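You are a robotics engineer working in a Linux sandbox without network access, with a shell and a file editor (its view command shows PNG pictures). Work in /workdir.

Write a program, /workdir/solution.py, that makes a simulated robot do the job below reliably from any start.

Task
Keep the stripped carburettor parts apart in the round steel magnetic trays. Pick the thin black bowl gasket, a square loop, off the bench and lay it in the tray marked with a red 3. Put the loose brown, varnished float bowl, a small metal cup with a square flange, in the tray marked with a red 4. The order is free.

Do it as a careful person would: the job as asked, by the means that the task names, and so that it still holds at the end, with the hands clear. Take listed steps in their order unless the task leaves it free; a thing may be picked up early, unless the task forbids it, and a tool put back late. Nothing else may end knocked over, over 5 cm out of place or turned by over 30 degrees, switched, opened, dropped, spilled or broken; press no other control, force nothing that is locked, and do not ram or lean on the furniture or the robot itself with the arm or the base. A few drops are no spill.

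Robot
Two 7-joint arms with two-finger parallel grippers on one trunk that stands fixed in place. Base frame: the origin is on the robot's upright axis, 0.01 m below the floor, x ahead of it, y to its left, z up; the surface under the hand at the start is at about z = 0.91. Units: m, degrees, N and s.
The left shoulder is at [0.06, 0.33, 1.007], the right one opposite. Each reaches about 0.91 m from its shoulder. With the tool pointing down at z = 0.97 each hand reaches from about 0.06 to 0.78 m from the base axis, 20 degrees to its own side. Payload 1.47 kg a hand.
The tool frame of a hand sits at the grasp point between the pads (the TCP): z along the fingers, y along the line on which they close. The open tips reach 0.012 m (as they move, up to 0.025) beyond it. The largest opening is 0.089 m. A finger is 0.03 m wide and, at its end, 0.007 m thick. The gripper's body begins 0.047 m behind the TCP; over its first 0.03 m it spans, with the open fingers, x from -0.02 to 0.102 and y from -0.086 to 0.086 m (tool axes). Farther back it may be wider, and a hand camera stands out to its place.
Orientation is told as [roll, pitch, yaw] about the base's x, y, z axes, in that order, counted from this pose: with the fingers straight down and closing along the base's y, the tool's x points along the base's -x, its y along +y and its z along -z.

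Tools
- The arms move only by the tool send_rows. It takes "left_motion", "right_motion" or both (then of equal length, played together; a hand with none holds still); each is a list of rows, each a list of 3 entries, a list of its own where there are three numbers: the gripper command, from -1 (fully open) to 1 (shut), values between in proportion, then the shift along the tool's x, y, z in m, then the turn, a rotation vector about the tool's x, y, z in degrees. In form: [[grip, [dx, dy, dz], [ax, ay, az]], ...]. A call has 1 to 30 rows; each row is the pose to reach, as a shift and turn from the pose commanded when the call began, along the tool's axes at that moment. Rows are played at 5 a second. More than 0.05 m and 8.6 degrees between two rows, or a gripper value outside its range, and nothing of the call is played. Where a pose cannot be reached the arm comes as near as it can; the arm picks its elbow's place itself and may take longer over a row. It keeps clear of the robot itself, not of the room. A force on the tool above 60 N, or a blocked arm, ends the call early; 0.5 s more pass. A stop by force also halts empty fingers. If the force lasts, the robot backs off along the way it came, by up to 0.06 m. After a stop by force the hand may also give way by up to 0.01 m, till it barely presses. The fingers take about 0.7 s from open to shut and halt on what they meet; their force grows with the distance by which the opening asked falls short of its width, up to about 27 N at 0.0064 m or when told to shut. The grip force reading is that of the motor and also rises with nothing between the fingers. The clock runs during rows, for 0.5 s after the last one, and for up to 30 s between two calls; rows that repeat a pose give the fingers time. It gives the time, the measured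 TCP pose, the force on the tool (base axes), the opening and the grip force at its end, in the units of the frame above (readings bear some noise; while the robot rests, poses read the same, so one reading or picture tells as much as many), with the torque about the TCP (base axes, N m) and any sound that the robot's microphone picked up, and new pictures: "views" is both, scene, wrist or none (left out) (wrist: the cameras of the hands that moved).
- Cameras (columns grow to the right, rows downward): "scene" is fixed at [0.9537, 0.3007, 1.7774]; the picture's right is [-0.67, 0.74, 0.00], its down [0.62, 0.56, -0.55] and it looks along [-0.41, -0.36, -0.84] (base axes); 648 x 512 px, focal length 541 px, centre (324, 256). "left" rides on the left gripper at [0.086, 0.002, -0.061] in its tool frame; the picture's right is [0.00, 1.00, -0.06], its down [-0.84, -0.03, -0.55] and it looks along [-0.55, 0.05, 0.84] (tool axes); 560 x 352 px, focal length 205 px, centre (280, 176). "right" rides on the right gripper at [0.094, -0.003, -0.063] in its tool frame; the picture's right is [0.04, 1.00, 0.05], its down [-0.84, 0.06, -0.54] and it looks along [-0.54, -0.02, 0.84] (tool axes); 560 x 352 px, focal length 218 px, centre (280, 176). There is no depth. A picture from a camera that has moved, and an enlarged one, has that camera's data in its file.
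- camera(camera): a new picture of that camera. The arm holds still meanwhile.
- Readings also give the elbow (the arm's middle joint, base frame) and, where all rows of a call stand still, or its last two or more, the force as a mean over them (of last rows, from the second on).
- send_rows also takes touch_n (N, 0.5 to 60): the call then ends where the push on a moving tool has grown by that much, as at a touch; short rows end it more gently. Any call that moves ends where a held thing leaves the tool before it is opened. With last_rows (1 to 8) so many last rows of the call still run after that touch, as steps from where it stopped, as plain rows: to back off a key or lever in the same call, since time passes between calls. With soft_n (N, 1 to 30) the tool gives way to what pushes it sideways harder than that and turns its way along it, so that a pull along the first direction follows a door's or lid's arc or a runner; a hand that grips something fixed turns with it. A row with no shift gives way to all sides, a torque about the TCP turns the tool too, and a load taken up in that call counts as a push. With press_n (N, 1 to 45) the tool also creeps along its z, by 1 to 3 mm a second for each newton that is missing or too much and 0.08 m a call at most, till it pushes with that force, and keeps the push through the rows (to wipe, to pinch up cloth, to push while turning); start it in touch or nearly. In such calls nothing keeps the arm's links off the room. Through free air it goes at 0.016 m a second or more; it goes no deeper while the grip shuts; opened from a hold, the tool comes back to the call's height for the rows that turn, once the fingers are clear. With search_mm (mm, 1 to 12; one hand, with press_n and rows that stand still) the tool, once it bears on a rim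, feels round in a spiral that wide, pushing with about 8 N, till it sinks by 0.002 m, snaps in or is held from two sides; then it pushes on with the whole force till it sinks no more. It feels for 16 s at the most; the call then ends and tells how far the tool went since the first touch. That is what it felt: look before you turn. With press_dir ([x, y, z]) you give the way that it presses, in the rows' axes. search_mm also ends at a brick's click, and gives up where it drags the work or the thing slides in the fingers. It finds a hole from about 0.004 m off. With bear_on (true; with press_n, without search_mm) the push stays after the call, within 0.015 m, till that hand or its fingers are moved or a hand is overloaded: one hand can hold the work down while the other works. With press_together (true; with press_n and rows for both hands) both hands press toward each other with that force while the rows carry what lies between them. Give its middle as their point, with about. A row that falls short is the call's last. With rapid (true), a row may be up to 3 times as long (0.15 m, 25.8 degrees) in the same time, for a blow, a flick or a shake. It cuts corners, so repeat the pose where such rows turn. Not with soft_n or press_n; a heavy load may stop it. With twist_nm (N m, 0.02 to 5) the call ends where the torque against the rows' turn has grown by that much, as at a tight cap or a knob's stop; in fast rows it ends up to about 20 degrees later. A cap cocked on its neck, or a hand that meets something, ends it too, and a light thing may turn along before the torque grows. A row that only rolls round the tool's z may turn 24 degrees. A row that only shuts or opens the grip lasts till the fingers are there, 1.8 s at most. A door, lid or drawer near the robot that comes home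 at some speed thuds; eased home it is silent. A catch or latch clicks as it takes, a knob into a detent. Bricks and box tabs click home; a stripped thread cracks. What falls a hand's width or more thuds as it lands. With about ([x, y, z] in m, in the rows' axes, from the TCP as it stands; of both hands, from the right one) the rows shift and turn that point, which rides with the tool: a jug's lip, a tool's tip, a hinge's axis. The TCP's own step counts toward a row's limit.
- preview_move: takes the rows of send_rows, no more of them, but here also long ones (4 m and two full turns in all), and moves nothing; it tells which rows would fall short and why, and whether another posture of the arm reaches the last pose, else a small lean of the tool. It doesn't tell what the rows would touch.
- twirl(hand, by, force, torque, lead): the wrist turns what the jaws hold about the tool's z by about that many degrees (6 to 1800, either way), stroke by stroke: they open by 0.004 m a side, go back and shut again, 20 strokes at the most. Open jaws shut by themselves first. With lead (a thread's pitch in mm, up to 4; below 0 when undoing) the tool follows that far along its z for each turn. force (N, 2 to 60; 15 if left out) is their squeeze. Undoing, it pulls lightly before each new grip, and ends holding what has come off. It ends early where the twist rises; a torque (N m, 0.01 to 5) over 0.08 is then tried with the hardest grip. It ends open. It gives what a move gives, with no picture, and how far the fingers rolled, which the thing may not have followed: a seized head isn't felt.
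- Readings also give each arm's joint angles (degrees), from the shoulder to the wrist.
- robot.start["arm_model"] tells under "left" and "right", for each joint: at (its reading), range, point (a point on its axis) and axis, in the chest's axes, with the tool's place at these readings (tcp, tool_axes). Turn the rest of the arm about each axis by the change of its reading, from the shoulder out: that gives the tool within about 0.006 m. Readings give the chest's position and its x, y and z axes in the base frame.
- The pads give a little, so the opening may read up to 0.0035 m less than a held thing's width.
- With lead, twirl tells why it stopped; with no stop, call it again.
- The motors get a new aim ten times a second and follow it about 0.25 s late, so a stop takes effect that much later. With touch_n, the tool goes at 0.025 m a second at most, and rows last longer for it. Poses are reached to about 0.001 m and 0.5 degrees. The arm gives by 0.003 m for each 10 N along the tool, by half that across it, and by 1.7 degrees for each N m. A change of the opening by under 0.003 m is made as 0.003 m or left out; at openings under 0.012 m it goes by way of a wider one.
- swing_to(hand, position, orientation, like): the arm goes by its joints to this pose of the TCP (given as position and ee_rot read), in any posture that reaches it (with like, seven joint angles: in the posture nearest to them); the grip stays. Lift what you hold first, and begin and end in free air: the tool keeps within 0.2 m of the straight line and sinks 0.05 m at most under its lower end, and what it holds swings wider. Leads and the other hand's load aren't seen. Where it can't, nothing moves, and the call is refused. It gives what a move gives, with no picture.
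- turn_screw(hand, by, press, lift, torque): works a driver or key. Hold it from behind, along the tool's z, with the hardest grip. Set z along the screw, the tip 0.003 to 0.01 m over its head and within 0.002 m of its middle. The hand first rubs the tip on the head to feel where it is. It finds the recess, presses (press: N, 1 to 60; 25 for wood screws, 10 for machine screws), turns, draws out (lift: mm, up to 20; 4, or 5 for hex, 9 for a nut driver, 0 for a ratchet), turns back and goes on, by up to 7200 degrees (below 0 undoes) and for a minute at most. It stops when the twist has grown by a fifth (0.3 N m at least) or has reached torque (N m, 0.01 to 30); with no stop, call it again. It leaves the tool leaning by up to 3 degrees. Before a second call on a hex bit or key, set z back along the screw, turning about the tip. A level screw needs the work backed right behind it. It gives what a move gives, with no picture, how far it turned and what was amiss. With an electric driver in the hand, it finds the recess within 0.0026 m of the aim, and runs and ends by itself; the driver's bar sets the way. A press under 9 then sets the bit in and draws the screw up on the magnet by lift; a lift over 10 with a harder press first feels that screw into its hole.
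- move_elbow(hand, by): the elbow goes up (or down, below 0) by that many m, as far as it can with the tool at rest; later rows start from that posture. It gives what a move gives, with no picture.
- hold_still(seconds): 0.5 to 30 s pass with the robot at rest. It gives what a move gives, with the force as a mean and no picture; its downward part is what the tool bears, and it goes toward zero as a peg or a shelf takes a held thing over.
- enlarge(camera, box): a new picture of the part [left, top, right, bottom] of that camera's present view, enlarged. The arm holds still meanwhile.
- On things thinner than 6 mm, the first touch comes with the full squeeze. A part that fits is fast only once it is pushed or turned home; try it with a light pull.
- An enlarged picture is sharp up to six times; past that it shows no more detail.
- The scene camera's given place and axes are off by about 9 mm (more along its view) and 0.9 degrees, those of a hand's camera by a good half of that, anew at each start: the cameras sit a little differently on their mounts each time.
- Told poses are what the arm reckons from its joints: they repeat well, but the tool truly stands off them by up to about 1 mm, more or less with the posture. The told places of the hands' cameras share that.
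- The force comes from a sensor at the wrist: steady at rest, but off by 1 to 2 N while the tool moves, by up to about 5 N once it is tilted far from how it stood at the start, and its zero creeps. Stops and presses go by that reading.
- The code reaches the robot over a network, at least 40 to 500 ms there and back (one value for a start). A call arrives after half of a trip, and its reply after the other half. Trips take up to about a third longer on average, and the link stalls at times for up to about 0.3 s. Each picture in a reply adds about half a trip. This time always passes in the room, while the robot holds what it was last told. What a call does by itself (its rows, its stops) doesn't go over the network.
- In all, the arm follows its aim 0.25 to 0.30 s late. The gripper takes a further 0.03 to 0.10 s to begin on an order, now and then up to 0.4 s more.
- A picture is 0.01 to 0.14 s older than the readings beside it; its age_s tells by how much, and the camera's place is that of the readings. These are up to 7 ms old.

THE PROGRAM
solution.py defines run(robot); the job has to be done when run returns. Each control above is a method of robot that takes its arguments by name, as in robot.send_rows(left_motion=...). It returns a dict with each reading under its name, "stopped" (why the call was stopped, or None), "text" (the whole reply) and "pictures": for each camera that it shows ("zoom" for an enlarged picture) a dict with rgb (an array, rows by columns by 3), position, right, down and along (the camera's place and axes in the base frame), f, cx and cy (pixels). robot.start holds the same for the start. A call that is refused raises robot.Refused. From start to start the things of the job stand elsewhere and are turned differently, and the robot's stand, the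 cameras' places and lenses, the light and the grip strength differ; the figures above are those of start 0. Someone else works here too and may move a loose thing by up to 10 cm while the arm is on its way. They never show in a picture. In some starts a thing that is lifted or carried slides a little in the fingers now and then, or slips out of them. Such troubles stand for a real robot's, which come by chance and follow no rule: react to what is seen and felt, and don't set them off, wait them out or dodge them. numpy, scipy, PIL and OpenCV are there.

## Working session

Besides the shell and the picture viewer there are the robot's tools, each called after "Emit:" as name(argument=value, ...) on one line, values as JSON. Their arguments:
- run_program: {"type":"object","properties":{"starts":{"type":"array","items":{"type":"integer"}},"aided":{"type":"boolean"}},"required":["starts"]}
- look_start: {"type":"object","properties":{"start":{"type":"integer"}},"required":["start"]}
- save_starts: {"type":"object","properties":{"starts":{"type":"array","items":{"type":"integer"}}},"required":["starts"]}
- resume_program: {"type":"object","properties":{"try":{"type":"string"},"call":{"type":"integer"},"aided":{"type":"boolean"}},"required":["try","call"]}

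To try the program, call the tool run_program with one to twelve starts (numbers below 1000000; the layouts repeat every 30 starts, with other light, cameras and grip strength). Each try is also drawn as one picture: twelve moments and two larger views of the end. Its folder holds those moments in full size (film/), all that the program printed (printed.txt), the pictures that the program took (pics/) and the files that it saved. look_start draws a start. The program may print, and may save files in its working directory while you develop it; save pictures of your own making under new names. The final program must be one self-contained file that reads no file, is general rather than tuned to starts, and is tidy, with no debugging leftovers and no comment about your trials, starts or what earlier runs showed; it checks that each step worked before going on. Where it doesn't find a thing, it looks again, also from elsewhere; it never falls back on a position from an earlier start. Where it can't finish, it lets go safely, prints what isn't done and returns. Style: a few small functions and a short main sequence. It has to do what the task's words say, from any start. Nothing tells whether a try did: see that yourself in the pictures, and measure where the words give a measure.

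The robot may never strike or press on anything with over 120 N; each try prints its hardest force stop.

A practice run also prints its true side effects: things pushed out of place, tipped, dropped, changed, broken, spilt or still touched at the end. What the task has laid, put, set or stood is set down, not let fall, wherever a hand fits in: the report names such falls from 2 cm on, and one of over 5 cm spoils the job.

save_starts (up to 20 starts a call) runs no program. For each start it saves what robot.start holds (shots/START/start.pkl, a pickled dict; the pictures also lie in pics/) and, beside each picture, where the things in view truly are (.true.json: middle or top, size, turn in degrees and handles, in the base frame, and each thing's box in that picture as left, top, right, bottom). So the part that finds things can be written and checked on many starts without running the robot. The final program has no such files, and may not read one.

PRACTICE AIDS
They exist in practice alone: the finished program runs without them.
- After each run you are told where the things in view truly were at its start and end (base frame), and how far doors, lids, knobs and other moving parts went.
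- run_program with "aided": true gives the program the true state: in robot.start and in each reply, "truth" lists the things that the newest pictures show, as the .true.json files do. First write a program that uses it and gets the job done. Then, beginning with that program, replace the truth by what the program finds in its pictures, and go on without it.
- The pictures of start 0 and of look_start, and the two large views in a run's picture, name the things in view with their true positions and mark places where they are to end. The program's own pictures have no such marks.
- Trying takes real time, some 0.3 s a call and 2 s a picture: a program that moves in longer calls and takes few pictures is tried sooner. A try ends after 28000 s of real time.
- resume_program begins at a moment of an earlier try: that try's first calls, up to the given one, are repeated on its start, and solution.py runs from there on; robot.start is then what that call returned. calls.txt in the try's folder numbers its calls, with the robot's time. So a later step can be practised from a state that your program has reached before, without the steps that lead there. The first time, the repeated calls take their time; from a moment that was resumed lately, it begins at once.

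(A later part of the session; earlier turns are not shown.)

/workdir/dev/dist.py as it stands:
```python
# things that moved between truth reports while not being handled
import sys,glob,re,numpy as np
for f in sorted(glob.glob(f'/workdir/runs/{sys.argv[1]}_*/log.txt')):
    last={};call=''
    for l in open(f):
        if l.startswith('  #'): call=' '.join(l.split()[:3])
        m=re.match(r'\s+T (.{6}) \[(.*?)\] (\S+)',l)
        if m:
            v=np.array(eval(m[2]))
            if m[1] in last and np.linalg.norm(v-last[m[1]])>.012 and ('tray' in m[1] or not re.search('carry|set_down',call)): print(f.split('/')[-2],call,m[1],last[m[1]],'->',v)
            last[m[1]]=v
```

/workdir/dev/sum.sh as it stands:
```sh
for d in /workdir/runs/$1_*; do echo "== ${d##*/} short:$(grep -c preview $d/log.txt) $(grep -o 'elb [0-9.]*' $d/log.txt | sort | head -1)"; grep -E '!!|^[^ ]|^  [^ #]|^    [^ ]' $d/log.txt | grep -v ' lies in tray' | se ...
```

Emit:
run_program(starts=[309,312,313,314,315,317,318,319,320,321,323,324], aided=true)

```text
start 309: the program ran to its end; ended at 254 s after 124 calls; force stops 0; side effects: none; picture: runs/020_start309/film.png
truly, at the start (base frame, m): hardened old gasket middle [0.279, -0.027, 0.907], turned -15.0 degrees; magnetic tray 3 top [0.817, 0.112, 0.918], turned -98.0 degrees; spare float bowl middle [0.282, 0.138, 0.936], turned -114.0 degrees; magnetic tray 4 top [0.82, -0.042, 0.918], turned -99.0 degrees; choke lever middle [0.542, 0.221, 0.98], turned to -0.0 degrees (shut 0.0, open 72.0); throttle lever middle [0.591, 0.213, 1.008], turned to -0.0 degrees (shut 0.0, open 55.0); steel washer middle [0.433, -0.174, 0.907], turned -125.0 degrees; top cover middle [0.619, 0.18, 1.01], turned -85.0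 degrees; carburettor bank middle [0.571, 0.214, 0.961], turned -85.0 degrees; float bowl middle [0.523, 0.172, 0.924], turned -85.0 degrees; top cover middle [0.612, 0.255, 1.01], turned -85.0 degrees; float bowl middle [0.517, 0.247, 0.924], turned -85.0 degrees; top cover middle [0.625, 0.106, 1.01], turned -85.0 degrees; float bowl middle [0.53, 0.097, 0.924], turned -85.0 degrees; steel washer middle [0.49, -0.08, 0.907], turned -40.0 degrees; top cover middle [0.605, 0.33, 1.01], turned -85.0 degrees
truly, at the end (base frame, m): hardened old gasket middle [0.821, 0.107, 0.919], turned -3.0 degrees; magnetic tray 3 top [0.817, 0.107, 0.918], turned -98.0 degrees; spare float bowl middle [0.818, -0.042, 0.947], turned -79.0 degrees; magnetic tray 4 top [0.82, -0.042, 0.918], turned -99.0 degrees; top cover middle [0.605, 0.33, 1.01], turned -85.0 degrees; choke lever middle [0.542, 0.221, 0.98], turned to -0.0 degrees (shut 0.0, open 72.0); top cover middle [0.612, 0.255, 1.01], turned -85.0 degrees; float bowl middle [0.51, 0.322, 0.924], turned -85.0 degrees; throttle lever middle [0.591, 0.213, 1.008], turned to -0.0 degrees (shut 0.0, open 55.0); jet spanner middle [0.515, -0.32, 0.908], turned -3.0 degrees; float bowl middle [0.517, 0.247, 0.924], turned -85.0 degrees; carburettor bank middle [0.571, 0.214, 0.961], turned -85.0 degrees; steel washer middle [0.497, -0.246, 0.907], turned -79.0 degrees; top cover middle [0.619, 0.18, 1.01], turned -85.0 degrees; float bowl middle [0.523, 0.172, 0.924], turned -85.0 degrees; steel washer middle [0.433, -0.174, 0.907], turned -125.0 degrees
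truly, parts that move: choke lever turns from 0 (shut) to 72 (open) degrees: -0 at the start, -0 to -0 on the way, -0 at the end; throttle lever turns from 0 (shut) to 55 (open) degrees: -0 at the start, -0 to -0 on the way, -0 at the end; caliper slider slides from 0 (shut) to 150 (open) mm: 60 at the start, 60 to 60 on the way, 60 at the end; fourth drain screw turns from 0 (shut) to 360 (open) degrees: 0 at the start, 0 to 0 on the way, 0 at the end; third drain screw turns from 0 (shut) to 360 (open) degrees: 0 at the start, 0 to 0 on the way, 0 at the end; second drain screw turns from 0 (shut) to 360 (open) degrees: 0 at the start, 0 to 0 on the way, 0 at the end; first drain screw turns from 0 (shut) to 360 (open) degrees: 0 at the start, 0 to 0 on the way, 0 at the end

start 312: the program ran to its end; ended at 173 s after 93 calls; force stops 0; side effects: none; picture: runs/020_start312/film.png
truly, at the start (base frame, m): hardened old gasket middle [0.213, 0.043, 0.894], turned -20.0 degrees; magnetic tray 3 top [0.824, 0.186, 0.904], turned -96.0 degrees; spare float bowl middle [0.274, -0.179, 0.922], turned 144.0 degrees; magnetic tray 4 top [0.818, 0.033, 0.904], turned -86.0 degrees; steel washer middle [0.446, -0.121, 0.894], turned -77.0 degrees; steel washer middle [0.524, -0.116, 0.894], turned -66.0 degrees; choke lever middle [0.52, 0.267, 0.967], turned to -0.0 degrees (shut 0.0, open 72.0); throttle lever middle [0.569, 0.263, 0.994], turned to -0.0 degrees (shut 0.0, open 55.0); jet spanner middle [0.525, -0.246, 0.895], turned -52.0 degrees; steel washer middle [0.551, -0.147, 0.894], turned -121.0 degrees; top cover middle [0.6, 0.233, 0.997], turned -80.0 degrees; top cover middle [0.613, 0.159, 0.997], turned -80.0 degrees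; carburettor bank middle [0.55, 0.262, 0.948], turned -80.0 degrees; float bowl middle [0.506, 0.216, 0.91], turned -80.0 degrees; float bowl middle [0.519, 0.142, 0.91], turned -80.0 degrees; top cover middle [0.587, 0.307, 0.997], turned -80.0 degrees
truly, at the end (base frame, m): hardened old gasket middle [0.825, 0.189, 0.905], turned -20.0 degrees; magnetic tray 3 top [0.824, 0.187, 0.904], turned -97.0 degrees; spare float bowl middle [0.818, 0.034, 0.933], turned -120.0 degrees; magnetic tray 4 top [0.818, 0.033, 0.904], turned -86.0 degrees; top cover middle [0.574, 0.381, 0.997], turned -80.0 degrees; cover screw middle [0.573, 0.4, 0.99], turned -80.0 degrees; top cover middle [0.587, 0.307, 0.997], turned -80.0 degrees; choke lever middle [0.52, 0.267, 0.967], turned to -0.0 degrees (shut 0.0, open 72.0); throttle lever middle [0.569, 0.263, 0.994], turned to -0.0 degrees (shut 0.0, open 55.0); float bowl middle [0.48, 0.365, 0.91], turned -80.0 degrees; carburettor bank middle [0.55, 0.262, 0.948], turned -80.0 degrees; top cover middle [0.6, 0.233, 0.997], turned -80.0 degrees; float bowl middle [0.493, 0.291, 0.91], turned -80.0 degrees; float bowl middle [0.506, 0.216, 0.91], turned -80.0 degrees; jet spanner middle [0.525, -0.246, 0.895], turned -52.0 degrees; top cover middle [0.613, 0.159, 0.997], turned -80.0 degrees
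truly, parts that move: choke lever turns from 0 (shut) to 72 (open) degrees: -0 at the start, -0 to -0 on the way, -0 at the end; throttle lever turns from 0 (shut) to 55 (open) degrees: -0 at the start, -0 to -0 on the way, -0 at the end; caliper slider slides from 0 (shut) to 150 (open) mm: 60 at the start, 60 to 60 on the way, 60 at the end

start 313: the program ran to its end; ended at 230 s after 117 calls; force stops 0; side effects: none; picture: runs/020_start313/film.png
truly, at the start (base frame, m): hardened old gasket middle [0.352, 0.167, 0.893], turned 39.0 degrees; magnetic tray 3 top [0.845, 0.093, 0.903], turned -81.0 degrees; spare float bowl middle [0.349, -0.19, 0.921], turned -173.0 degrees; magnetic tray 4 top [0.818, -0.064, 0.903], turned -102.0 degrees; choke lever middle [0.543, 0.19, 0.965], turned to -0.0 degrees (shut 0.0, open 72.0); throttle lever middle [0.591, 0.182, 0.993], turned to -0.0 degrees (shut 0.0, open 55.0); carburettor bank middle [0.572, 0.183, 0.946], turned -83.0 degrees; top cover middle [0.62, 0.151, 0.995], turned -83.0 degrees; float bowl middle [0.526, 0.14, 0.909], turned -83.0 degrees; top cover middle [0.612, 0.225, 0.995], turned -83.0 degrees; float bowl middle [0.517, 0.214, 0.909], turned -83.0 degrees; top cover middle [0.629, 0.076, 0.995], turned -83.0 degrees; float bowl middle [0.534, 0.065, 0.909], turned -83.0 degrees; steel washer middle [0.424, -0.235, 0.892], turned -41.0 degrees; top cover middle [0.603, 0.3, 0.995], turned -83.0 degrees; float bowl middle [0.508, 0.289, 0.909], turned -83.0 degrees
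truly, at the end (base frame, m): hardened old gasket middle [0.841, 0.091, 0.904], turned 33.0 degrees; magnetic tray 3 top [0.845, 0.093, 0.903], turned -81.0 degrees; spare float bowl middle [0.818, -0.063, 0.932], turned 125.0 degrees; magnetic tray 4 top [0.818, -0.064, 0.903], turned -102.0 degrees; top cover middle [0.603, 0.3, 0.995], turned -83.0 degrees; float bowl middle [0.508, 0.289, 0.909], turned -83.0 degrees; top cover middle [0.612, 0.225, 0.995], turned -83.0 degrees; choke lever middle [0.543, 0.19, 0.965], turned to -0.0 degrees (shut 0.0, open 72.0); throttle lever middle [0.591, 0.182, 0.993], turned to -0.0 degrees (shut 0.0, open 55.0); jet spanner middle [0.538, -0.315, 0.894], turned 23.0 degrees; steel washer middle [0.424, -0.235, 0.892], turned -41.0 degrees; float bowl middle [0.517, 0.214, 0.909], turned -83.0 degrees; carburettor bank middle [0.572, 0.183, 0.946], turned -83.0 degrees; brass brush middle [0.575, -0.398, 0.903], turned -12.0 degrees; steel washer middle [0.52, -0.218, 0.892], turned -109.0 degrees; top cover middle [0.62, 0.151, 0.995], turned -83.0 degrees
truly, parts that move: choke lever turns from 0 (shut) to 72 (open) degrees: -0 at the start, -0 to -0 on the way, -0 at the end; throttle lever turns from 0 (shut) to 55 (open) degrees: -0 at the start, -0 to -0 on the way, -0 at the end; second drain screw turns from 0 (shut) to 360 (open) degrees: 0 at the start, 0 to 0 on the way, 0 at the end; third drain screw turns from 0 (shut) to 360 (open) degrees: 0 at the start, 0 to 0 on the way, 0 at the end

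start 314: the program ran to its end; ended at 166 s after 85 calls; force stops 0; side effects: none; picture: runs/020_start314/film.png
truly, at the start (base frame, m): hardened old gasket middle [0.198, 0.117, 0.91], turned 49.0 degrees; magnetic tray 3 top [0.809, 0.041, 0.92], turned -107.0 degrees; spare float bowl middle [0.192, -0.167, 0.938], turned -93.0 degrees; magnetic tray 4 top [0.793, -0.111, 0.92], turned -100.0 degrees; choke lever middle [0.508, 0.131, 0.983], turned to -0.0 degrees (shut 0.0, open 72.0); throttle lever middle [0.557, 0.126, 1.01], turned to -0.0 degrees (shut 0.0, open 55.0); carburettor bank middle [0.537, 0.126, 0.964], turned -81.0 degrees; float bowl middle [0.481, 0.155, 0.926], turned -81.0 degrees; top cover middle [0.576, 0.169, 1.013], turned -81.0 degrees; float bowl middle [0.492, 0.081, 0.926], turned -81.0 degrees; top cover middle [0.587, 0.095, 1.013], turned -81.0 degrees; float bowl middle [0.47, 0.23, 0.926], turned -81.0 degrees; top cover middle [0.564, 0.244, 1.013], turned -81.0 degrees; float bowl middle [0.503, 0.006, 0.926], turned -81.0 degrees; top cover middle [0.598, 0.021, 1.013], turned -81.0 degrees; steel washer middle [0.511, -0.187, 0.91], turned -57.0 degrees
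truly, at the end (base frame, m): hardened old gasket middle [0.813, 0.044, 0.922], turned 41.0 degrees; magnetic tray 3 top [0.809, 0.041, 0.92], turned -107.0 degrees; spare float bowl middle [0.795, -0.108, 0.949], turned -113.0 degrees; magnetic tray 4 top [0.794, -0.11, 0.92], turned -101.0 degrees; top cover middle [0.564, 0.244, 1.013], turned -81.0 degrees; steel washer middle [0.431, -0.317, 0.91], turned -100.0 degrees; float bowl middle [0.47, 0.23, 0.926], turned -81.0 degrees; top cover middle [0.576, 0.169, 1.013], turned -81.0 degrees; jet spanner middle [0.55, -0.366, 0.911], turned -42.0 degrees; choke lever middle [0.508, 0.131, 0.983], turned to -0.0 degrees (shut 0.0, open 72.0); steel washer middle [0.514, -0.244, 0.91], turned -54.0 degrees; throttle lever middle [0.557, 0.126, 1.01], turned to -0.0 degrees (shut 0.0, open 55.0); float bowl middle [0.481, 0.155, 0.926], turned -81.0 degrees; carburettor bank middle [0.537, 0.126, 0.964], turned -81.0 degrees; steel washer middle [0.511, -0.187, 0.91], turned -57.0 degrees; brass brush middle [0.586, -0.487, 0.92], turned -18.0 degrees
truly, parts that move: choke lever turns from 0 (shut) to 72 (open) degrees: -0 at the start, -0 to -0 on the way, -0 at the end; throttle lever turns from 0 (shut) to 55 (open) degrees: -0 at the start, -0 to -0 on the way, -0 at the end; third drain screw turns from 0 (shut) to 360 (open) degrees: 0 at the start, 0 to 0 on the way, 0 at the end; caliper slider slides from 0 (shut) to 150 (open) mm: 60 at the start, 60 to 60 on the way, 60 at the end

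start 315: the program ran to its end; ended at 202 s after 91 calls; force stops 0; side effects: none; picture: runs/020_start315/film.png
truly, at the start (base frame, m): hardened old gasket middle [0.45, -0.077, 0.897], turned -163.0 degrees; magnetic tray 3 top [0.879, -0.035, 0.908], turned -92.0 degrees; spare float bowl middle [0.31, 0.004, 0.926], turned -39.0 degrees; magnetic tray 4 top [0.858, -0.192, 0.908], turned -92.0 degrees; steel washer middle [0.456, -0.34, 0.897], turned -112.0 degrees; steel washer middle [0.531, -0.301, 0.897], turned -153.0 degrees; steel washer middle [0.567, -0.225, 0.897], turned -106.0 degrees; choke lever middle [0.604, 0.094, 0.97], turned to -0.0 degrees (shut 0.0, open 72.0); float bowl middle [0.583, -0.029, 0.914], turned -89.0 degrees; throttle lever middle [0.652, 0.082, 0.998], turned to -0.0 degrees (shut 0.0, open 55.0); jet spanner middle [0.527, -0.384, 0.898], turned -71.0 degrees; float bowl middle [0.581, 0.121, 0.914], turned -89.0 degrees; carburettor bank middle [0.633, 0.084, 0.951], turned -89.0 degrees; top cover middle [0.677, 0.122, 1.0], turned -89.0 degrees; float bowl middle [0.58, 0.196, 0.914], turned -89.0 degrees; float bowl middle [0.582, 0.046, 0.914], turned -89.0 degrees
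truly, at the end (base frame, m): hardened old gasket middle [0.876, -0.037, 0.909], turned -165.0 degrees; magnetic tray 3 top [0.879, -0.035, 0.908], turned -92.0 degrees; spare float bowl middle [0.857, -0.193, 0.937], turned -72.0 degrees; magnetic tray 4 top [0.858, -0.192, 0.908], turned -92.0 degrees; steel washer middle [0.456, -0.34, 0.897], turned -112.0 degrees; jet spanner middle [0.527, -0.384, 0.898], turned -71.0 degrees; steel washer middle [0.531, -0.301, 0.897], turned -153.0 degrees; steel washer middle [0.567, -0.225, 0.897], turned -106.0 degrees; top cover middle [0.676, 0.198, 1.0], turned -89.0 degrees; float bowl middle [0.58, 0.196, 0.914], turned -89.0 degrees; choke lever middle [0.604, 0.094, 0.97], turned to -0.0 degrees (shut 0.0, open 72.0); top cover middle [0.677, 0.122, 1.0], turned -89.0 degrees; float bowl middle [0.581, 0.121, 0.914], turned -89.0 degrees; brass brush middle [0.639, -0.526, 0.908], turned -7.0 degrees; cross-head screwdriver middle [0.764, -0.346, 0.909], turned 177.0 degrees; throttle lever middle [0.652, 0.082, 0.998], turned to -0.0 degrees (shut 0.0, open 55.0)
truly, parts that move: choke lever turns from 0 (shut) to 72 (open) degrees: -0 at the start, -0 to -0 on the way, -0 at the end; throttle lever turns from 0 (shut) to 55 (open) degrees: -0 at the start, -0 to -0 on the way, -0 at the end; third drain screw turns from 0 (shut) to 360 (open) degrees: 0 at the start, 0 to 0 on the way, 0 at the end; fourth drain screw turns from 0 (shut) to 360 (open) degrees: 0 at the start, 0 to 0 on the way, 0 at the end; second drain screw turns from 0 (shut) to 360 (open) degrees: 0 at the start, 0 to 0 on the way, 0 at the end

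start 317: the program ran to its end; ended at 237 s after 122 calls; force stops 0; side effects: none; picture: runs/020_start317/film.png
truly, at the start (base frame, m): hardened old gasket middle [0.296, 0.32, 0.9], turned 92.0 degrees; magnetic tray 3 top [0.854, 0.156, 0.911], turned -92.0 degrees; spare float bowl middle [0.235, -0.087, 0.928], turned 13.0 degrees; magnetic tray 4 top [0.838, -0.008, 0.911], turned -86.0 degrees; choke lever middle [0.577, 0.272, 0.973], turned to -0.0 degrees (shut 0.0, open 72.0); float bowl middle [0.557, 0.223, 0.917], turned -87.0 degrees; float bowl middle [0.56, 0.148, 0.917], turned -87.0 degrees; throttle lever middle [0.625, 0.261, 1.001], turned to -0.0 degrees (shut 0.0, open 55.0); float bowl middle [0.553, 0.298, 0.917], turned -87.0 degrees; carburettor bank middle [0.606, 0.263, 0.954], turned -87.0 degrees; top cover middle [0.652, 0.227, 1.003], turned -87.0 degrees; top cover middle [0.656, 0.152, 1.003], turned -87.0 degrees; top cover middle [0.649, 0.302, 1.003], turned -87.0 degrees; float bowl middle [0.55, 0.373, 0.917], turned -87.0 degrees; steel washer middle [0.505, -0.047, 0.9], turned -101.0 degrees; top cover middle [0.645, 0.378, 1.003], turned -87.0 degrees
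truly, at the end (base frame, m): hardened old gasket middle [0.857, 0.16, 0.912], turned 148.0 degrees; magnetic tray 3 top [0.855, 0.156, 0.911], turned -92.0 degrees; spare float bowl middle [0.836, -0.007, 0.94], turned 58.0 degrees; magnetic tray 4 top [0.838, -0.008, 0.911], turned -86.0 degrees; choke lever middle [0.577, 0.272, 0.973], turned to -0.0 degrees (shut 0.0, open 72.0); top cover middle [0.645, 0.378, 1.003], turned -87.0 degrees; throttle lever middle [0.625, 0.261, 1.001], turned to -0.0 degrees (shut 0.0, open 55.0); top cover middle [0.649, 0.302, 1.003], turned -87.0 degrees; float bowl middle [0.55, 0.373, 0.917], turned -87.0 degrees; float bowl middle [0.553, 0.298, 0.917], turned -87.0 degrees; carburettor bank middle [0.606, 0.263, 0.954], turned -87.0 degrees; jet spanner middle [0.514, -0.281, 0.901], turned -10.0 degrees; top cover middle [0.652, 0.227, 1.003], turned -87.0 degrees; caliper slider middle [0.446, -0.529, 0.906], slid to 0.06 (shut 0.0, open 0.15); float bowl middle [0.557, 0.223, 0.917], turned -87.0 degrees; digital caliper middle [0.46, -0.545, 0.904], turned -109.0 degrees
truly, parts that move: choke lever turns from 0 (shut) to 72 (open) degrees: -0 at the start, -0 to -0 on the way, -0 at the end; throttle lever turns from 0 (shut) to 55 (open) degrees: -0 at the start, -0 to -0 on the way, -0 at the end; caliper slider slides from 0 (shut) to 150 (open) mm: 60 at the start, 60 to 60 on the way, 60 at the end; first drain screw turns from 0 (shut) to 360 (open) degrees: 0 at the start, 0 to 0 on the way, 0 at the end; second drain screw turns from 0 (shut) to 360 (open) degrees: 0 at the start, 0 to 0 on the way, 0 at the end; third drain screw turns from 0 (shut) to 360 (open) degrees: 0 at the start, 0 to 0 on the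 way, 0 at the end; fourth drain screw turns from 0 (shut) to 360 (open) degrees: 0 at the start, 0 to 0 on the way, 0 at the end; spray button slides from 0 (shut) to 3 (open) mm: -0 at the start, -0 to -0 on the way, -0 at the end

start 318: the program ran to its end; ended at 196 s after 85 calls; force stops 0; side effects: none; picture: runs/020_start318/film.png
truly, at the start (base frame, m): hardened old gasket middle [0.388, 0.206, 0.894], turned -151.0 degrees; magnetic tray 3 top [0.872, 0.286, 0.905], turned -94.0 degrees; spare float bowl middle [0.412, -0.05, 0.922], turned 39.0 degrees; magnetic tray 4 top [0.885, 0.129, 0.905], turned -81.0 degrees; steel washer middle [0.542, -0.023, 0.894], turned -70.0 degrees; steel washer middle [0.586, -0.042, 0.894], turned -66.0 degrees; steel washer middle [0.594, 0.046, 0.894], turned -71.0 degrees; jet spanner middle [0.653, -0.129, 0.895], turned -30.0 degrees; choke lever middle [0.582, 0.355, 0.967], turned to -0.0 degrees (shut 0.0, open 72.0); float bowl middle [0.569, 0.303, 0.911], turned -78.0 degrees; throttle lever middle [0.631, 0.352, 0.995], turned to -0.0 degrees (shut 0.0, open 55.0); float bowl middle [0.585, 0.23, 0.911], turned -78.0 degrees; float bowl middle [0.554, 0.377, 0.911], turned -78.0 degrees; carburettor bank middle [0.612, 0.351, 0.948], turned -78.0 degrees; top cover middle [0.663, 0.323, 0.997], turned -78.0 degrees; top cover middle [0.679, 0.25, 0.997], turned -78.0 degrees
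truly, at the end (base frame, m): hardened old gasket middle [0.872, 0.285, 0.906], turned -179.0 degrees; magnetic tray 3 top [0.872, 0.286, 0.905], turned -94.0 degrees; spare float bowl middle [0.883, 0.129, 0.934], turned 68.0 degrees; magnetic tray 4 top [0.885, 0.129, 0.905], turned -81.0 degrees; choke lever middle [0.582, 0.355, 0.967], turned to -0.0 degrees (shut 0.0, open 72.0); throttle lever middle [0.631, 0.352, 0.995], turned to -0.0 degrees (shut 0.0, open 55.0); top cover middle [0.647, 0.397, 0.997], turned -78.0 degrees; top cover middle [0.632, 0.47, 0.997], turned -78.0 degrees; carburettor bank middle [0.612, 0.351, 0.948], turned -78.0 degrees; float bowl middle [0.554, 0.377, 0.911], turned -78.0 degrees; top cover middle [0.663, 0.323, 0.997], turned -78.0 degrees; float bowl middle [0.538, 0.451, 0.911], turned -78.0 degrees; float bowl middle [0.569, 0.303, 0.911], turned -78.0 degrees; top cover middle [0.679, 0.25, 0.997], turned -78.0 degrees; float bowl middle [0.585, 0.23, 0.911], turned -78.0 degrees; caliper slider middle [0.581, -0.474, 0.9], slid to 0.06 (shut 0.0, open 0.15)
truly, parts that move: choke lever turns from 0 (shut) to 72 (open) degrees: -0 at the start, -0 to -0 on the way, -0 at the end; throttle lever turns from 0 (shut) to 55 (open) degrees: -0 at the start, -0 to -0 on the way, -0 at the end; first drain screw turns from 0 (shut) to 360 (open) degrees: 0 at the start, 0 to 0 on the way, 0 at the end; caliper slider slides from 0 (shut) to 150 (open) mm: 60 at the start, 60 to 60 on the way, 60 at the end; fourth drain screw turns from 0 (shut) to 360 (open) degrees: 0 at the start, 0 to 0 on the way, 0 at the end

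start 319: the program ran to its end; ended at 184 s after 89 calls; force stops 0; side effects: none; picture: runs/020_start319/film.png
truly, at the start (base frame, m): hardened old gasket middle [0.458, -0.087, 0.893], turned 19.0 degrees; magnetic tray 3 top [0.852, 0.054, 0.903], turned -103.0 degrees; spare float bowl middle [0.339, 0.012, 0.921], turned -104.0 degrees; magnetic tray 4 top [0.817, -0.096, 0.903], turned -96.0 degrees; choke lever middle [0.559, 0.175, 0.966], turned to -0.0 degrees (shut 0.0, open 72.0); throttle lever middle [0.608, 0.164, 0.993], turned to -0.0 degrees (shut 0.0, open 55.0); float bowl middle [0.539, 0.126, 0.909], turned -87.0 degrees; carburettor bank middle [0.588, 0.166, 0.947], turned -87.0 degrees; float bowl middle [0.535, 0.201, 0.909], turned -87.0 degrees; float bowl middle [0.542, 0.051, 0.909], turned -87.0 degrees; top cover middle [0.634, 0.13, 0.996], turned -87.0 degrees; top cover middle [0.631, 0.206, 0.996], turned -87.0 degrees; top cover middle [0.638, 0.055, 0.996], turned -87.0 degrees; float bowl middle [0.532, 0.276, 0.909], turned -87.0 degrees; steel washer middle [0.438, -0.231, 0.893], turned -101.0 degrees; steel washer middle [0.466, -0.243, 0.893], turned -44.0 degrees
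truly, at the end (base frame, m): hardened old gasket middle [0.844, 0.048, 0.906], turned -14.0 degrees; magnetic tray 3 top [0.852, 0.053, 0.903], turned -103.0 degrees; spare float bowl middle [0.815, -0.096, 0.932], turned -80.0 degrees; magnetic tray 4 top [0.817, -0.096, 0.903], turned -96.0 degrees; top cover middle [0.627, 0.281, 0.996], turned -87.0 degrees; steel washer middle [0.458, -0.292, 0.893], turned -110.0 degrees; float bowl middle [0.532, 0.276, 0.909], turned -87.0 degrees; choke lever middle [0.559, 0.175, 0.966], turned to -0.0 degrees (shut 0.0, open 72.0); steel washer middle [0.466, -0.243, 0.893], turned -44.0 degrees; top cover middle [0.631, 0.206, 0.996], turned -87.0 degrees; jet spanner middle [0.557, -0.357, 0.894], turned -24.0 degrees; steel washer middle [0.438, -0.231, 0.893], turned -101.0 degrees; throttle lever middle [0.608, 0.164, 0.993], turned to -0.0 degrees (shut 0.0, open 55.0); float bowl middle [0.535, 0.201, 0.909], turned -87.0 degrees; carburettor bank middle [0.588, 0.166, 0.947], turned -87.0 degrees; digital caliper middle [0.465, -0.577, 0.897], turned -64.0 degrees
truly, parts that move: choke lever turns from 0 (shut) to 72 (open) degrees: -0 at the start, -0 to -0 on the way, -0 at the end; throttle lever turns from 0 (shut) to 55 (open) degrees: -0 at the start, -0 to -0 on the way, -0 at the end; caliper slider slides from 0 (shut) to 150 (open) mm: 60 at the start, 60 to 60 on the way, 60 at the end; third drain screw turns from 0 (shut) to 360 (open) degrees: 0 at the start, 0 to 0 on the way, 0 at the end

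start 320: the program ran to its end; ended at 182 s after 89 calls; force stops 0; side effects: none; picture: runs/020_start320/film.png
truly, at the start (base frame, m): hardened old gasket middle [0.322, 0.117, 0.907], turned -51.0 degrees; magnetic tray 3 top [0.817, 0.048, 0.917], turned -94.0 degrees; spare float bowl middle [0.418, -0.183, 0.935], turned 61.0 degrees; magnetic tray 4 top [0.824, -0.111, 0.917], turned -85.0 degrees; choke lever middle [0.531, 0.13, 0.98], turned to -0.0 degrees (shut 0.0, open 72.0); throttle lever middle [0.58, 0.125, 1.008], turned to -0.0 degrees (shut 0.0, open 55.0); top cover middle [0.598, 0.169, 1.01], turned -81.0 degrees; carburettor bank middle [0.561, 0.125, 0.961], turned -81.0 degrees; top cover middle [0.61, 0.095, 1.01], turned -81.0 degrees; float bowl middle [0.504, 0.154, 0.923], turned -81.0 degrees; float bowl middle [0.516, 0.079, 0.923], turned -81.0 degrees; top cover middle [0.586, 0.243, 1.01], turned -81.0 degrees; float bowl middle [0.492, 0.228, 0.923], turned -81.0 degrees; top cover middle [0.623, 0.021, 1.01], turned -81.0 degrees; float bowl middle [0.528, 0.005, 0.923], turned -81.0 degrees; steel washer middle [0.521, -0.197, 0.907], turned -83.0 degrees
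truly, at the end (base frame, m): hardened old gasket middle [0.811, 0.053, 0.919], turned -48.0 degrees; magnetic tray 3 top [0.813, 0.052, 0.917], turned -95.0 degrees; spare float bowl middle [0.826, -0.107, 0.947], turned 98.0 degrees; magnetic tray 4 top [0.825, -0.108, 0.917], turned -85.0 degrees; top cover middle [0.586, 0.243, 1.01], turned -81.0 degrees; float bowl middle [0.492, 0.228, 0.923], turned -81.0 degrees; top cover middle [0.598, 0.169, 1.01], turned -81.0 degrees; steel washer middle [0.539, -0.293, 0.907], turned -70.0 degrees; steel washer middle [0.542, -0.276, 0.907], turned -85.0 degrees; jet spanner middle [0.587, -0.4, 0.908], turned 19.0 degrees; choke lever middle [0.531, 0.13, 0.98], turned to -0.0 degrees (shut 0.0, open 72.0); throttle lever middle [0.58, 0.125, 1.008], turned to -0.0 degrees (shut 0.0, open 55.0); steel washer middle [0.521, -0.197, 0.907], turned -83.0 degrees; float bowl middle [0.504, 0.154, 0.923], turned -81.0 degrees; carburettor bank middle [0.561, 0.125, 0.961], turned -81.0 degrees; brass brush middle [0.612, -0.481, 0.917], turned 9.0 degrees
truly, parts that move: choke lever turns from 0 (shut) to 72 (open) degrees: -0 at the start, -0 to -0 on the way, -0 at the end; throttle lever turns from 0 (shut) to 55 (open) degrees: -0 at the start, -0 to -0 on the way, -0 at the end; second drain screw turns from 0 (shut) to 360 (open) degrees: 0 at the start, 0 to 0 on the way, 0 at the end; first drain screw turns from 0 (shut) to 360 (open) degrees: 0 at the start, 0 to 0 on the way, 0 at the end; third drain screw turns from 0 (shut) to 360 (open) degrees: 0 at the start, 0 to 0 on the way, 0 at the end; fourth drain screw turns from 0 (shut) to 360 (open) degrees: 0 at the start, 0 to 0 on the way, 0 at the end

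start 321: the program ran to its end; ended at 173 s after 96 calls; force stops 0; side effects: none; picture: runs/020_start321/film.png
truly, at the start (base frame, m): hardened old gasket middle [0.334, -0.027, 0.896], turned -80.0 degrees; magnetic tray 3 top [0.843, 0.037, 0.907], turned -87.0 degrees; spare float bowl middle [0.292, 0.071, 0.925], turned 78.0 degrees; magnetic tray 4 top [0.829, -0.118, 0.907], turned -100.0 degrees; choke lever middle [0.56, 0.148, 0.969], turned to -0.0 degrees (shut 0.0, open 72.0); throttle lever middle [0.608, 0.138, 0.997], turned to -0.0 degrees (shut 0.0, open 55.0); steel washer middle [0.414, -0.249, 0.896], turned -82.0 degrees; top cover middle [0.635, 0.105, 0.999], turned -86.0 degrees; carburettor bank middle [0.589, 0.14, 0.95], turned -86.0 degrees; top cover middle [0.631, 0.18, 0.999], turned -86.0 degrees; float bowl middle [0.54, 0.099, 0.913], turned -86.0 degrees; float bowl middle [0.535, 0.174, 0.913], turned -86.0 degrees; top cover middle [0.64, 0.03, 0.999], turned -86.0 degrees; float bowl middle [0.545, 0.024, 0.913], turned -86.0 degrees; top cover middle [0.626, 0.255, 0.999], turned -86.0 degrees; float bowl middle [0.531, 0.249, 0.913], turned -86.0 degrees
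truly, at the end (base frame, m): hardened old gasket middle [0.843, 0.038, 0.908], turned -108.0 degrees; magnetic tray 3 top [0.843, 0.037, 0.907], turned -87.0 degrees; spare float bowl middle [0.831, -0.118, 0.936], turned 90.0 degrees; magnetic tray 4 top [0.829, -0.118, 0.907], turned -100.0 degrees; top cover middle [0.626, 0.255, 0.999], turned -86.0 degrees; jet spanner middle [0.526, -0.336, 0.897], turned 2.0 degrees; float bowl middle [0.531, 0.249, 0.913], turned -86.0 degrees; steel washer middle [0.414, -0.249, 0.896], turned -82.0 degrees; steel washer middle [0.529, -0.278, 0.896], turned -94.0 degrees; top cover middle [0.631, 0.18, 0.999], turned -86.0 degrees; steel washer middle [0.526, -0.245, 0.896], turned -85.0 degrees; choke lever middle [0.56, 0.148, 0.969], turned to -0.0 degrees (shut 0.0, open 72.0); brass brush middle [0.575, -0.436, 0.907], turned -24.0 degrees; throttle lever middle [0.608, 0.138, 0.997], turned to -0.0 degrees (shut 0.0, open 55.0); float bowl middle [0.535, 0.174, 0.913], turned -86.0 degrees; carburettor bank middle [0.589, 0.14, 0.95], turned -86.0 degrees
truly, parts that move: choke lever turns from 0 (shut) to 72 (open) degrees: -0 at the start, -0 to -0 on the way, -0 at the end; throttle lever turns from 0 (shut) to 55 (open) degrees: -0 at the start, -0 to -0 on the way, -0 at the end; third drain screw turns from 0 (shut) to 360 (open) degrees: 0 at the start, 0 to 0 on the way, 0 at the end; fourth drain screw turns from 0 (shut) to 360 (open) degrees: 0 at the start, 0 to 0 on the way, 0 at the end; first drain screw turns from 0 (shut) to 360 (open) degrees: 0 at the start, 0 to 0 on the way, 0 at the end

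start 323: the program ran to its end; ended at 170 s after 88 calls; force stops 0; side effects: none; picture: runs/020_start323/film.png
truly, at the start (base frame, m): hardened old gasket middle [0.371, -0.078, 0.892], turned 139.0 degrees; magnetic tray 3 top [0.845, 0.179, 0.902], turned -85.0 degrees; spare float bowl middle [0.417, 0.036, 0.92], turned -114.0 degrees; magnetic tray 4 top [0.856, 0.02, 0.902], turned -84.0 degrees; choke lever middle [0.554, 0.253, 0.965], turned to -0.0 degrees (shut 0.0, open 72.0); throttle lever middle [0.604, 0.25, 0.992], turned to -0.0 degrees (shut 0.0, open 55.0); float bowl middle [0.542, 0.201, 0.908], turned -78.0 degrees; carburettor bank middle [0.584, 0.248, 0.945], turned -78.0 degrees; float bowl middle [0.557, 0.128, 0.908], turned -78.0 degrees; top cover middle [0.635, 0.22, 0.995], turned -78.0 degrees; top cover middle [0.65, 0.147, 0.995], turned -78.0 degrees; float bowl middle [0.527, 0.275, 0.908], turned -78.0 degrees; steel washer middle [0.494, -0.12, 0.892], turned -74.0 degrees; top cover middle [0.62, 0.294, 0.995], turned -78.0 degrees; steel washer middle [0.526, -0.077, 0.892], turned -49.0 degrees; float bowl middle [0.512, 0.349, 0.908], turned -78.0 degrees
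truly, at the end (base frame, m): hardened old gasket middle [0.847, 0.182, 0.903], turned 147.0 degrees; magnetic tray 3 top [0.846, 0.18, 0.902], turned -85.0 degrees; spare float bowl middle [0.856, 0.02, 0.931], turned -111.0 degrees; magnetic tray 4 top [0.856, 0.02, 0.902], turned -84.0 degrees; top cover middle [0.605, 0.368, 0.995], turned -78.0 degrees; choke lever middle [0.554, 0.253, 0.965], turned to -0.0 degrees (shut 0.0, open 72.0); top cover middle [0.62, 0.294, 0.995], turned -78.0 degrees; throttle lever middle [0.604, 0.25, 0.992], turned to -0.0 degrees (shut 0.0, open 55.0); float bowl middle [0.512, 0.349, 0.908], turned -78.0 degrees; carburettor bank middle [0.584, 0.248, 0.945], turned -78.0 degrees; float bowl middle [0.527, 0.275, 0.908], turned -78.0 degrees; top cover middle [0.635, 0.22, 0.995], turned -78.0 degrees; float bowl middle [0.542, 0.201, 0.908], turned -78.0 degrees; jet spanner middle [0.582, -0.234, 0.893], turned 9.0 degrees; top cover middle [0.65, 0.147, 0.995], turned -78.0 degrees; caliper slider middle [0.568, -0.551, 0.897], slid to 0.06 (shut 0.0, open 0.15)
truly, parts that move: choke lever turns from 0 (shut) to 72 (open) degrees: -0 at the start, -0 to -0 on the way, -0 at the end; throttle lever turns from 0 (shut) to 55 (open) degrees: -0 at the start, -0 to -0 on the way, -0 at the end; caliper slider slides from 0 (shut) to 150 (open) mm: 60 at the start, 60 to 60 on the way, 60 at the end; fourth drain screw turns from 0 (shut) to 360 (open) degrees: 0 at the start, 0 to 0 on the way, 0 at the end; third drain screw turns from 0 (shut) to 360 (open) degrees: 0 at the start, 0 to 0 on the way, 0 at the end

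start 324: the program ran to its end; ended at 195 s after 83 calls; force stops 0; side effects: none; picture: runs/020_start324/film.png
truly, at the start (base frame, m): hardened old gasket middle [0.264, -0.022, 0.906], turned -73.0 degrees; magnetic tray 3 top [0.873, 0.103, 0.917], turned -111.0 degrees; spare float bowl middle [0.343, -0.093, 0.935], turned 69.0 degrees; magnetic tray 4 top [0.739, -0.067, 0.917], turned -176.0 degrees; steel washer middle [0.486, -0.098, 0.906], turned -49.0 degrees; steel washer middle [0.497, -0.116, 0.906], turned -124.0 degrees; choke lever middle [0.598, 0.234, 0.979], turned to -0.0 degrees (shut 0.0, open 72.0); steel washer middle [0.536, -0.139, 0.906], turned -64.0 degrees; throttle lever middle [0.646, 0.222, 1.007], turned to -0.0 degrees (shut 0.0, open 55.0); float bowl middle [0.577, 0.185, 0.923], turned -88.0 degrees; float bowl middle [0.58, 0.11, 0.923], turned -88.0 degrees; top cover middle [0.672, 0.189, 1.009], turned -88.0 degrees; carburettor bank middle [0.627, 0.225, 0.96], turned -88.0 degrees; top cover middle [0.675, 0.113, 1.009], turned -88.0 degrees; float bowl middle [0.574, 0.26, 0.923], turned -88.0 degrees; top cover middle [0.67, 0.264, 1.009], turned -88.0 degrees
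truly, at the end (base frame, m): hardened old gasket middle [0.869, 0.105, 0.918], turned -89.0 degrees; magnetic tray 3 top [0.873, 0.103, 0.917], turned -111.0 degrees; spare float bowl middle [0.739, -0.068, 0.946], turned 71.0 degrees; magnetic tray 4 top [0.739, -0.067, 0.917], turned -176.0 degrees; choke lever middle [0.598, 0.234, 0.979], turned to -0.0 degrees (shut 0.0, open 72.0); top cover middle [0.667, 0.339, 1.009], turned -88.0 degrees; float bowl middle [0.572, 0.335, 0.923], turned -88.0 degrees; throttle lever middle [0.646, 0.222, 1.007], turned to -0.0 degrees (shut 0.0, open 55.0); top cover middle [0.67, 0.264, 1.009], turned -88.0 degrees; cover screw middle [0.671, 0.283, 1.003], turned -88.0 degrees; float bowl middle [0.574, 0.26, 0.923], turned -88.0 degrees; carburettor bank middle [0.627, 0.225, 0.96], turned -88.0 degrees; caliper slider middle [0.476, -0.564, 0.912], slid to 0.06 (shut 0.0, open 0.15); top cover middle [0.672, 0.189, 1.009], turned -88.0 degrees; jet spanner middle [0.603, -0.257, 0.907], turned -57.0 degrees; digital caliper middle [0.486, -0.583, 0.91], turned -122.0 degrees
truly, parts that move: choke lever turns from 0 (shut) to 72 (open) degrees: -0 at the start, -0 to -0 on the way, -0 at the end; throttle lever turns from 0 (shut) to 55 (open) degrees: -0 at the start, -0 to -0 on the way, -0 at the end; caliper slider slides from 0 (shut) to 150 (open) mm: 60 at the start, 60 to 60 on the way, 60 at the end
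```

```bash
cd /workdir/dev; mkdir -p v1 && cp p[1-5]*.py v1/; bash sum.sh 020 | sed -E 's/ 1:0\.[0-9]+//; s/ 2:0\.[0-9]+//; s/ cpu.*//; s/ goal \[[^]]*\]//; s/gaske:/g/; s/float:/b/' | awk '/^LOOK/{printf " %s",$2;next}{printf "\n%s",$0}' | cut -c1-200; echo; python dist.py 020
```

```text
== 020_start309 short:0 elb 1.145
SURVEY g0.71,7mm,0d b1.64,4mm,-2d 3:0.91,7mm 4:0.96,14mm bank:0.73,11mm,-2d z 0.9
PLAN gasket [ 0.275 -0.021] 165 left lean 25 head -15 -16 gc 0.0 str 0.62 maxlift 0.058 g0.66,5mm,0d
PLAN gasket [ 0.284 -0.027] 165 left lean 25 head -15 -16 gc 0.0 str 0.62 maxlift 0.061 g0.70,5mm,0d
  #35 68.1 transfer/carry l 20 1.292 !!stopped in row 5 (left hand): the held thing left the tool; the commanded pose is now the measured o 
gasket: stopped in row 5 (left hand): the held thing left the tool; the commanded pose is now the measured one
SURVEY g0.71,1mm,1d b1.62,5mm,-2d 3:0.91,2mm 4:0.96,8mm bank:0.73,11mm,-2d z 0.906
PLAN gasket [ 0.38  -0.013] 177 left lean 25 head -3 0 gc 0.0 str 0.612 maxlift 0.076 g0.56,5mm,1d 3:0.73,8mm
SURVEY g0.63,8mm,0d b1.69,4mm,-2d 3:0.91,2mm 4:0.96,8mm bank:0.70,7mm,1d z 0.906
PLAN bowl [0.284 0.134] 64 right lean 33 head -26 12 gc 0 str 0.618 maxlift 0.068 b0.60,7mm,0d
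PLAN bowl [0.276 0.142] 66 right lean 33 head -24 12 gc 0 str 0.618 maxlift 0.068 b0.62,6mm,0d 4:0.58,11mm
SURVEY g0.69,13mm,0d b1.76,21mm,-73d 3:0.91,2mm 4:0.96,8mm bank:0.73,11mm,-2d z 0.906
== 020_start312 short:0 elb 1.1501
SURVEY g0.54,22mm,-1d!! b1.26,14mm,-80d 3:0.89,21mm 4:0.95,10mm bank:0.71,3mm,-1d z 0.9
PLAN gasket [0.222 0.064] 159 left lean 20 head -21 -18 gc 0.0 str 0.606 maxlift 0.068 g0.61,2mm,-1d
PLAN gasket [0.214 0.045] 159 left lean 20 head -21 -18 gc 0.0 str 0.606 maxlift 0.068 g0.62,10mm,-1d 3:0.75,11mm
SURVEY g0.43,19mm,-1d b1.31,8mm,84d 3:0.89,14mm 4:0.95,4mm bank:0.71,9mm,2d z 0.891
PLAN bowl [ 0.27  -0.172] 48 left lean 33 head -42 -29 gc 0 str 0.619 maxlift 0.068 b0.54,7mm,0d
PLAN bowl [ 0.272 -0.172] 144 left lean 33 head -126 -29 gc 0 str 0.619 maxlift 0.068 b0.36,7mm,0d 4:0.71,9mm
SURVEY g0.46,19mm,-1d b1.94,11mm,-4d 3:0.89,14mm 4:0.95,4mm bank:0.71,9mm,2d z 0.891
== 020_start313 short:0 elb 1.056
SURVEY g0.77,4mm,0d b1.58,9mm,-3d 3:0.91,9mm 4:0.96,7mm bank:0.73,8mm,-1d z 0.9
PLAN gasket [0.35  0.163] 39 left lean 30 head 39 15 gc 0.0 str 0.621 maxlift 0.084 g0.73,3mm,0d
  #31 64.6 transfer/carry l 24 1.1901 !!stopped in row 20 (left hand): the held thing left the tool; the commanded pose is now the measured  
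gasket: stopped in row 20 (left hand): the held thing left the tool; the commanded pose is now the measured one
SURVEY g0.74,1mm,1d b1.63,2mm,-3d 3:0.91,3mm 4:0.96,4mm bank:0.73,11mm,-1d z 0.892
PLAN gasket [ 0.72  -0.006] 57 right lean 42 head 57 36 gc 0.0 str 0.645 maxlift 0.094 g0.67,5mm,1d 3:0.75,3mm
SURVEY g0.72,2mm,0d b1.49,4mm,-3d 3:0.91,2mm 4:0.96,4mm bank:0.71,12mm,-1d z 0.892
PLAN bowl [ 0.345 -0.192] 4 right lean 30 head 94 35 gc 0 str 0.617 maxlift 0.068 b0.53,5mm,-1d 4:0.69,5mm
SURVEY g0.73,1mm,0d b1.95,8mm,3d 3:0.91,5mm 4:0.96,3mm bank:0.72,11mm,-1d z 0.892
== 020_start314 short:0 elb 1.105
SURVEY g0.66,6mm,-1d b1.33,6mm,1d 3:0.92,8mm 4:0.96,10mm bank:0.69,2mm,-3d z 0.9
PLAN gasket [0.198 0.123] 48 right lean 36 head 48 43 gc 0.0 str 0.621 maxlift 0.058 g0.63,2mm,-1d 3:0.71,9mm
SURVEY g0.62,10mm,1d b1.31,10mm,1d 3:0.92,3mm 4:0.96,3mm bank:0.69,2mm,-3d z 0.909
PLAN bowl [ 0.201 -0.165] 88 left lean 42 head -2 -23 gc 0 str 0.629 maxlift 0.068 b0.69,4mm,0d 4:0.73,5mm
SURVEY g0.61,5mm,-2d b1.83,9mm,1d 3:0.92,2mm 4:0.96,4mm bank:0.70,2mm,-3d z 0.909
== 020_start315 short:0 elb 1.0789
SURVEY g0.66,14mm,-2d b1.53,10mm,-89d 3:0.92,6mm 4:0.95,4mm bank:0.76,2mm,-1d z 0.9
PLAN gasket [ 0.458 -0.066] 15 right lean 38 head 15 12 gc 0.0 str 0.639 maxlift 0.064 g0.57,6mm,1d
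PLAN gasket [ 0.451 -0.083] 18 right lean 38 head 18 12 gc 0.0 str 0.639 maxlift 0.058 g0.56,9mm,1d 3:0.69,5mm
SURVEY g0.65,12mm,0d b1.50,10mm,-85d 3:0.92,4mm 4:0.95,2mm bank:0.76,2mm,-1d z 0.896
PLAN bowl [0.319 0.002] 56 right lean 30 head -34 2 gc 0 str 0.623 maxlift 0.068 b0.52,2mm,0d
PLAN bowl [0.311 0.003] 141 right lean 30 head 51 18 gc 0 str 0.623 maxlift 0.068 b0.47,2mm,0d 4:0.70,1mm
SURVEY g0.68,12mm,0d b1.66,2mm,88d 3:0.92,3mm 4:0.95,1mm bank:0.76,6mm,2d z 0.896
== 020_start317 short:0 elb 1.092
SURVEY g0.52,4mm,-2d b1.49,13mm,-1d 3:0.93,3mm 4:0.97,4mm bank:0.75,10mm,-3d z 0.9
PLAN gasket [0.293 0.322] 90 left lean 30 head -90 -12 gc 0.0 str 0.619 maxlift 0.082 g0.62,9mm,1d
PLAN gasket [0.291 0.312] 93 left lean 30 head -87 -12 gc 0.0 str 0.619 maxlift 0.082 g0.61,9mm,1d
  #34 66.9 transfer/carry l 27 1.2541 !!stopped in row 19 (left hand): the held thing left the tool; the commanded pose is now the measured  
gasket: stopped in row 19 (left hand): the held thing left the tool; the commanded pose is now the measured one
SURVEY g0.59,10mm,0d b1.47,13mm,7d 3:0.93,4mm 4:0.97,6mm bank:0.75,10mm,-3d z 0.899
PLAN gasket [ 0.621 -0.044] 141 left lean 30 head -39 -36 gc 0.0 str 0.618 maxlift 0.082 g0.55,4mm,0d 3:0.77,6mm
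SURVEY g0.56,8mm,-1d b1.32,13mm,15d 3:0.93,3mm 4:0.97,3mm bank:0.68,14mm,0d z 0.899
PLAN bowl [ 0.24  -0.099] 28 left lean 38 head -62 -32 gc 0 str 0.637 maxlift 0.068 b0.48,3mm,2d
PLAN bowl [ 0.235 -0.09 ] 15 left lean 36 head -75 -32 gc 0 str 0.644 maxlift 0.068 b0.51,3mm,2d 4:0.70,1mm
SURVEY g0.54,11mm,-1d b1.82,6mm,2d 3:0.93,3mm 4:0.97,5mm bank:0.75,10mm,-3d z 0.899
== 020_start318 short:0 elb 1.1291
SURVEY g0.62,5mm,1d b1.35,3mm,1d 3:0.93,2mm 4:0.94,6mm bank:0.73,9mm,-3d z 0.9
PLAN gasket [0.392 0.209] 30 left lean 30 head 30 -3 gc 0.0 str 0.617 maxlift 0.058 g0.66,2mm,1d 3:0.75,1mm
SURVEY g0.56,6mm,89d b1.19,14mm,-3d 3:0.93,5mm 4:0.94,6mm bank:0.72,9mm,-3d z 0.892
PLAN bowl [ 0.421 -0.039] 36 left lean 42 head -54 -21 gc 0 str 0.626 maxlift 0.068 b0.62,1mm,0d
PLAN bowl [ 0.411 -0.051] 39 left lean 42 head -51 -21 gc 0 str 0.626 maxlift 0.068 b0.63,1mm,0d 4:0.70,3mm
SURVEY g0.58,6mm,-1d b1.64,10mm,-4d 3:0.93,5mm 4:0.94,5mm bank:0.73,9mm,-3d z 0.892
== 020_start319 short:0 elb 1.1151
SURVEY g0.67,10mm,-1d b1.53,8mm,0d 3:0.90,12mm 4:0.94,13mm bank:0.74,7mm,-3d z 0.9
PLAN gasket [ 0.454 -0.078] 18 left lean 33 head 18 -19 gc 0.0 str 0.619 maxlift 0.064 g0.70,9mm,-1d
PLAN gasket [ 0.463 -0.095] 18 left lean 33 head 18 -19 gc 0.0 str 0.619 maxlift 0.062 g0.68,10mm,-1d 3:0.74,9mm
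SURVEY g0.63,6mm,2d b1.52,4mm,-4d 3:0.90,7mm 4:0.94,6mm bank:0.74,14mm,-3d z 0.892
PLAN bowl [0.335 0.013] 72 right lean 25 head -18 9 gc 0 str 0.62 maxlift 0.068 b0.52,3mm,-1d 4:0.75,4mm
SURVEY g0.59,6mm,2d b1.90,19mm,-88d 3:0.90,4mm 4:0.94,6mm bank:0.75,11mm,-3d z 0.892
== 020_start320 short:0 elb 1.1319
SURVEY g0.77,15mm,0d b1.59,3mm,-1d 3:0.94,4mm 4:0.96,2mm bank:0.72,8mm,0d z 0.9
PLAN gasket [0.311 0.127] 129 right lean 38 head 39 42 gc 0.0 str 0.621 maxlift 0.09 g0.76,4mm,0d
PLAN gasket [0.32  0.114] 129 right lean 38 head 39 42 gc 0.0 str 0.621 maxlift 0.099 g0.75,3mm,0d 3:0.64,4mm
SURVEY g0.76,8mm,0d b1.60,3mm,-1d 3:0.94,2mm 4:0.96,4mm bank:0.70,6mm,0d z 0.906
PLAN bowl [ 0.415 -0.182] 60 right lean 25 head -30 8 gc 0 str 0.627 maxlift 0.068 b0.53,5mm,-1d 4:0.61,4mm
SURVEY g0.75,8mm,0d b1.82,1mm,2d 3:0.94,2mm 4:0.96,3mm bank:0.71,6mm,0d z 0.906
== 020_start321 short:0 elb 1.1009
SURVEY g0.62,26mm,-1d!! b1.34,14mm,-2d 3:0.89,15mm 4:0.95,16mm bank:0.72,1mm,5d z 0.9
PLAN gasket [ 0.348 -0.005] 99 left lean 36 head 9 -20 gc 0.0 str 0.61 maxlift 0.09 g0.63,5mm,-1d
PLAN gasket [ 0.338 -0.029] 99 left lean 33 head 9 -20 gc 0.0 str 0.622 maxlift 0.063 g0.66,5mm,-1d 3:0.73,4mm
SURVEY g0.59,19mm,0d b1.39,15mm,-2d 3:0.89,12mm 4:0.95,11mm bank:0.73,4mm,-1d z 0.896
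PLAN bowl [0.302 0.082] 76 right lean 30 head -14 0 gc 0 str 0.619 maxlift 0.068 b0.53,2mm,0d
PLAN bowl [0.294 0.07 ] 78 right lean 30 head -12 0 gc 0 str 0.619 maxlift 0.068 b0.62,2mm,0d 4:0.68,2mm
SURVEY g0.59,19mm,0d b1.99,3mm,2d 3:0.89,12mm 4:0.95,7mm bank:0.72,4mm,-1d z 0.896
== 020_start323 short:0 elb 1.095
SURVEY g0.70,16mm,-1d b1.49,2mm,2d 3:0.88,6mm 4:0.96,10mm bank:0.73,3mm,0d z 0.9
PLAN gasket [ 0.373 -0.062] 138 left lean 25 head -42 -35 gc 0.0 str 0.618 maxlift 0.089 g0.65,5mm,-1d
PLAN gasket [ 0.37  -0.073] 138 left lean 25 head -42 -35 gc 0.0 str 0.618 maxlift 0.075 g0.66,4mm,-1d 3:0.78,3mm
SURVEY g0.62,6mm,0d b1.63,2mm,2d 3:0.88,6mm 4:0.96,8mm bank:0.74,8mm,0d z 0.89
PLAN bowl [0.417 0.038] 68 left lean 38 head -22 -21 gc 0 str 0.64 maxlift 0.068 b0.66,2mm,0d 4:0.76,3mm
SURVEY g0.64,9mm,0d b1.78,29mm,-89d!! 3:0.88,6mm 4:0.96,8mm bank:0.75,8mm,0d z 0.89
== 020_start324 short:0 elb 1.115
SURVEY g0.75,8mm,-2d b1.53,3mm,-1d 3:0.93,7mm 4:0.93,7mm bank:0.76,10mm,1d z 0.9
PLAN gasket [ 0.27  -0.017] 105 left lean 38 head 15 1 gc 0.0 str 0.623 maxlift 0.09 g0.68,6mm,-2d 3:0.61,3mm
SURVEY g0.70,5mm,-1d b1.62,0mm,-1d 3:0.93,4mm 4:0.93,6mm bank:0.76,6mm,1d z 0.905
PLAN bowl [ 0.343 -0.093] 68 right lean 20 head -22 -19 gc 0 str 0.614 maxlift 0.068 b0.53,3mm,0d 4:0.62,3mm
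SURVEY g0.71,5mm,-1d b1.90,4mm,1d 3:0.93,5mm 4:0.93,3mm bank:0.76,10mm,1d z 0.905

020_start319 #43 87.0 survey/survey/park/rise gasket [0.841 0.064 0.958] -> [0.844 0.048 0.906]
020_start319 #76 165.2 survey/survey/park/swing t bowl [0.337 0.012 0.99 ] -> [ 0.815 -0.096  0.932]
```

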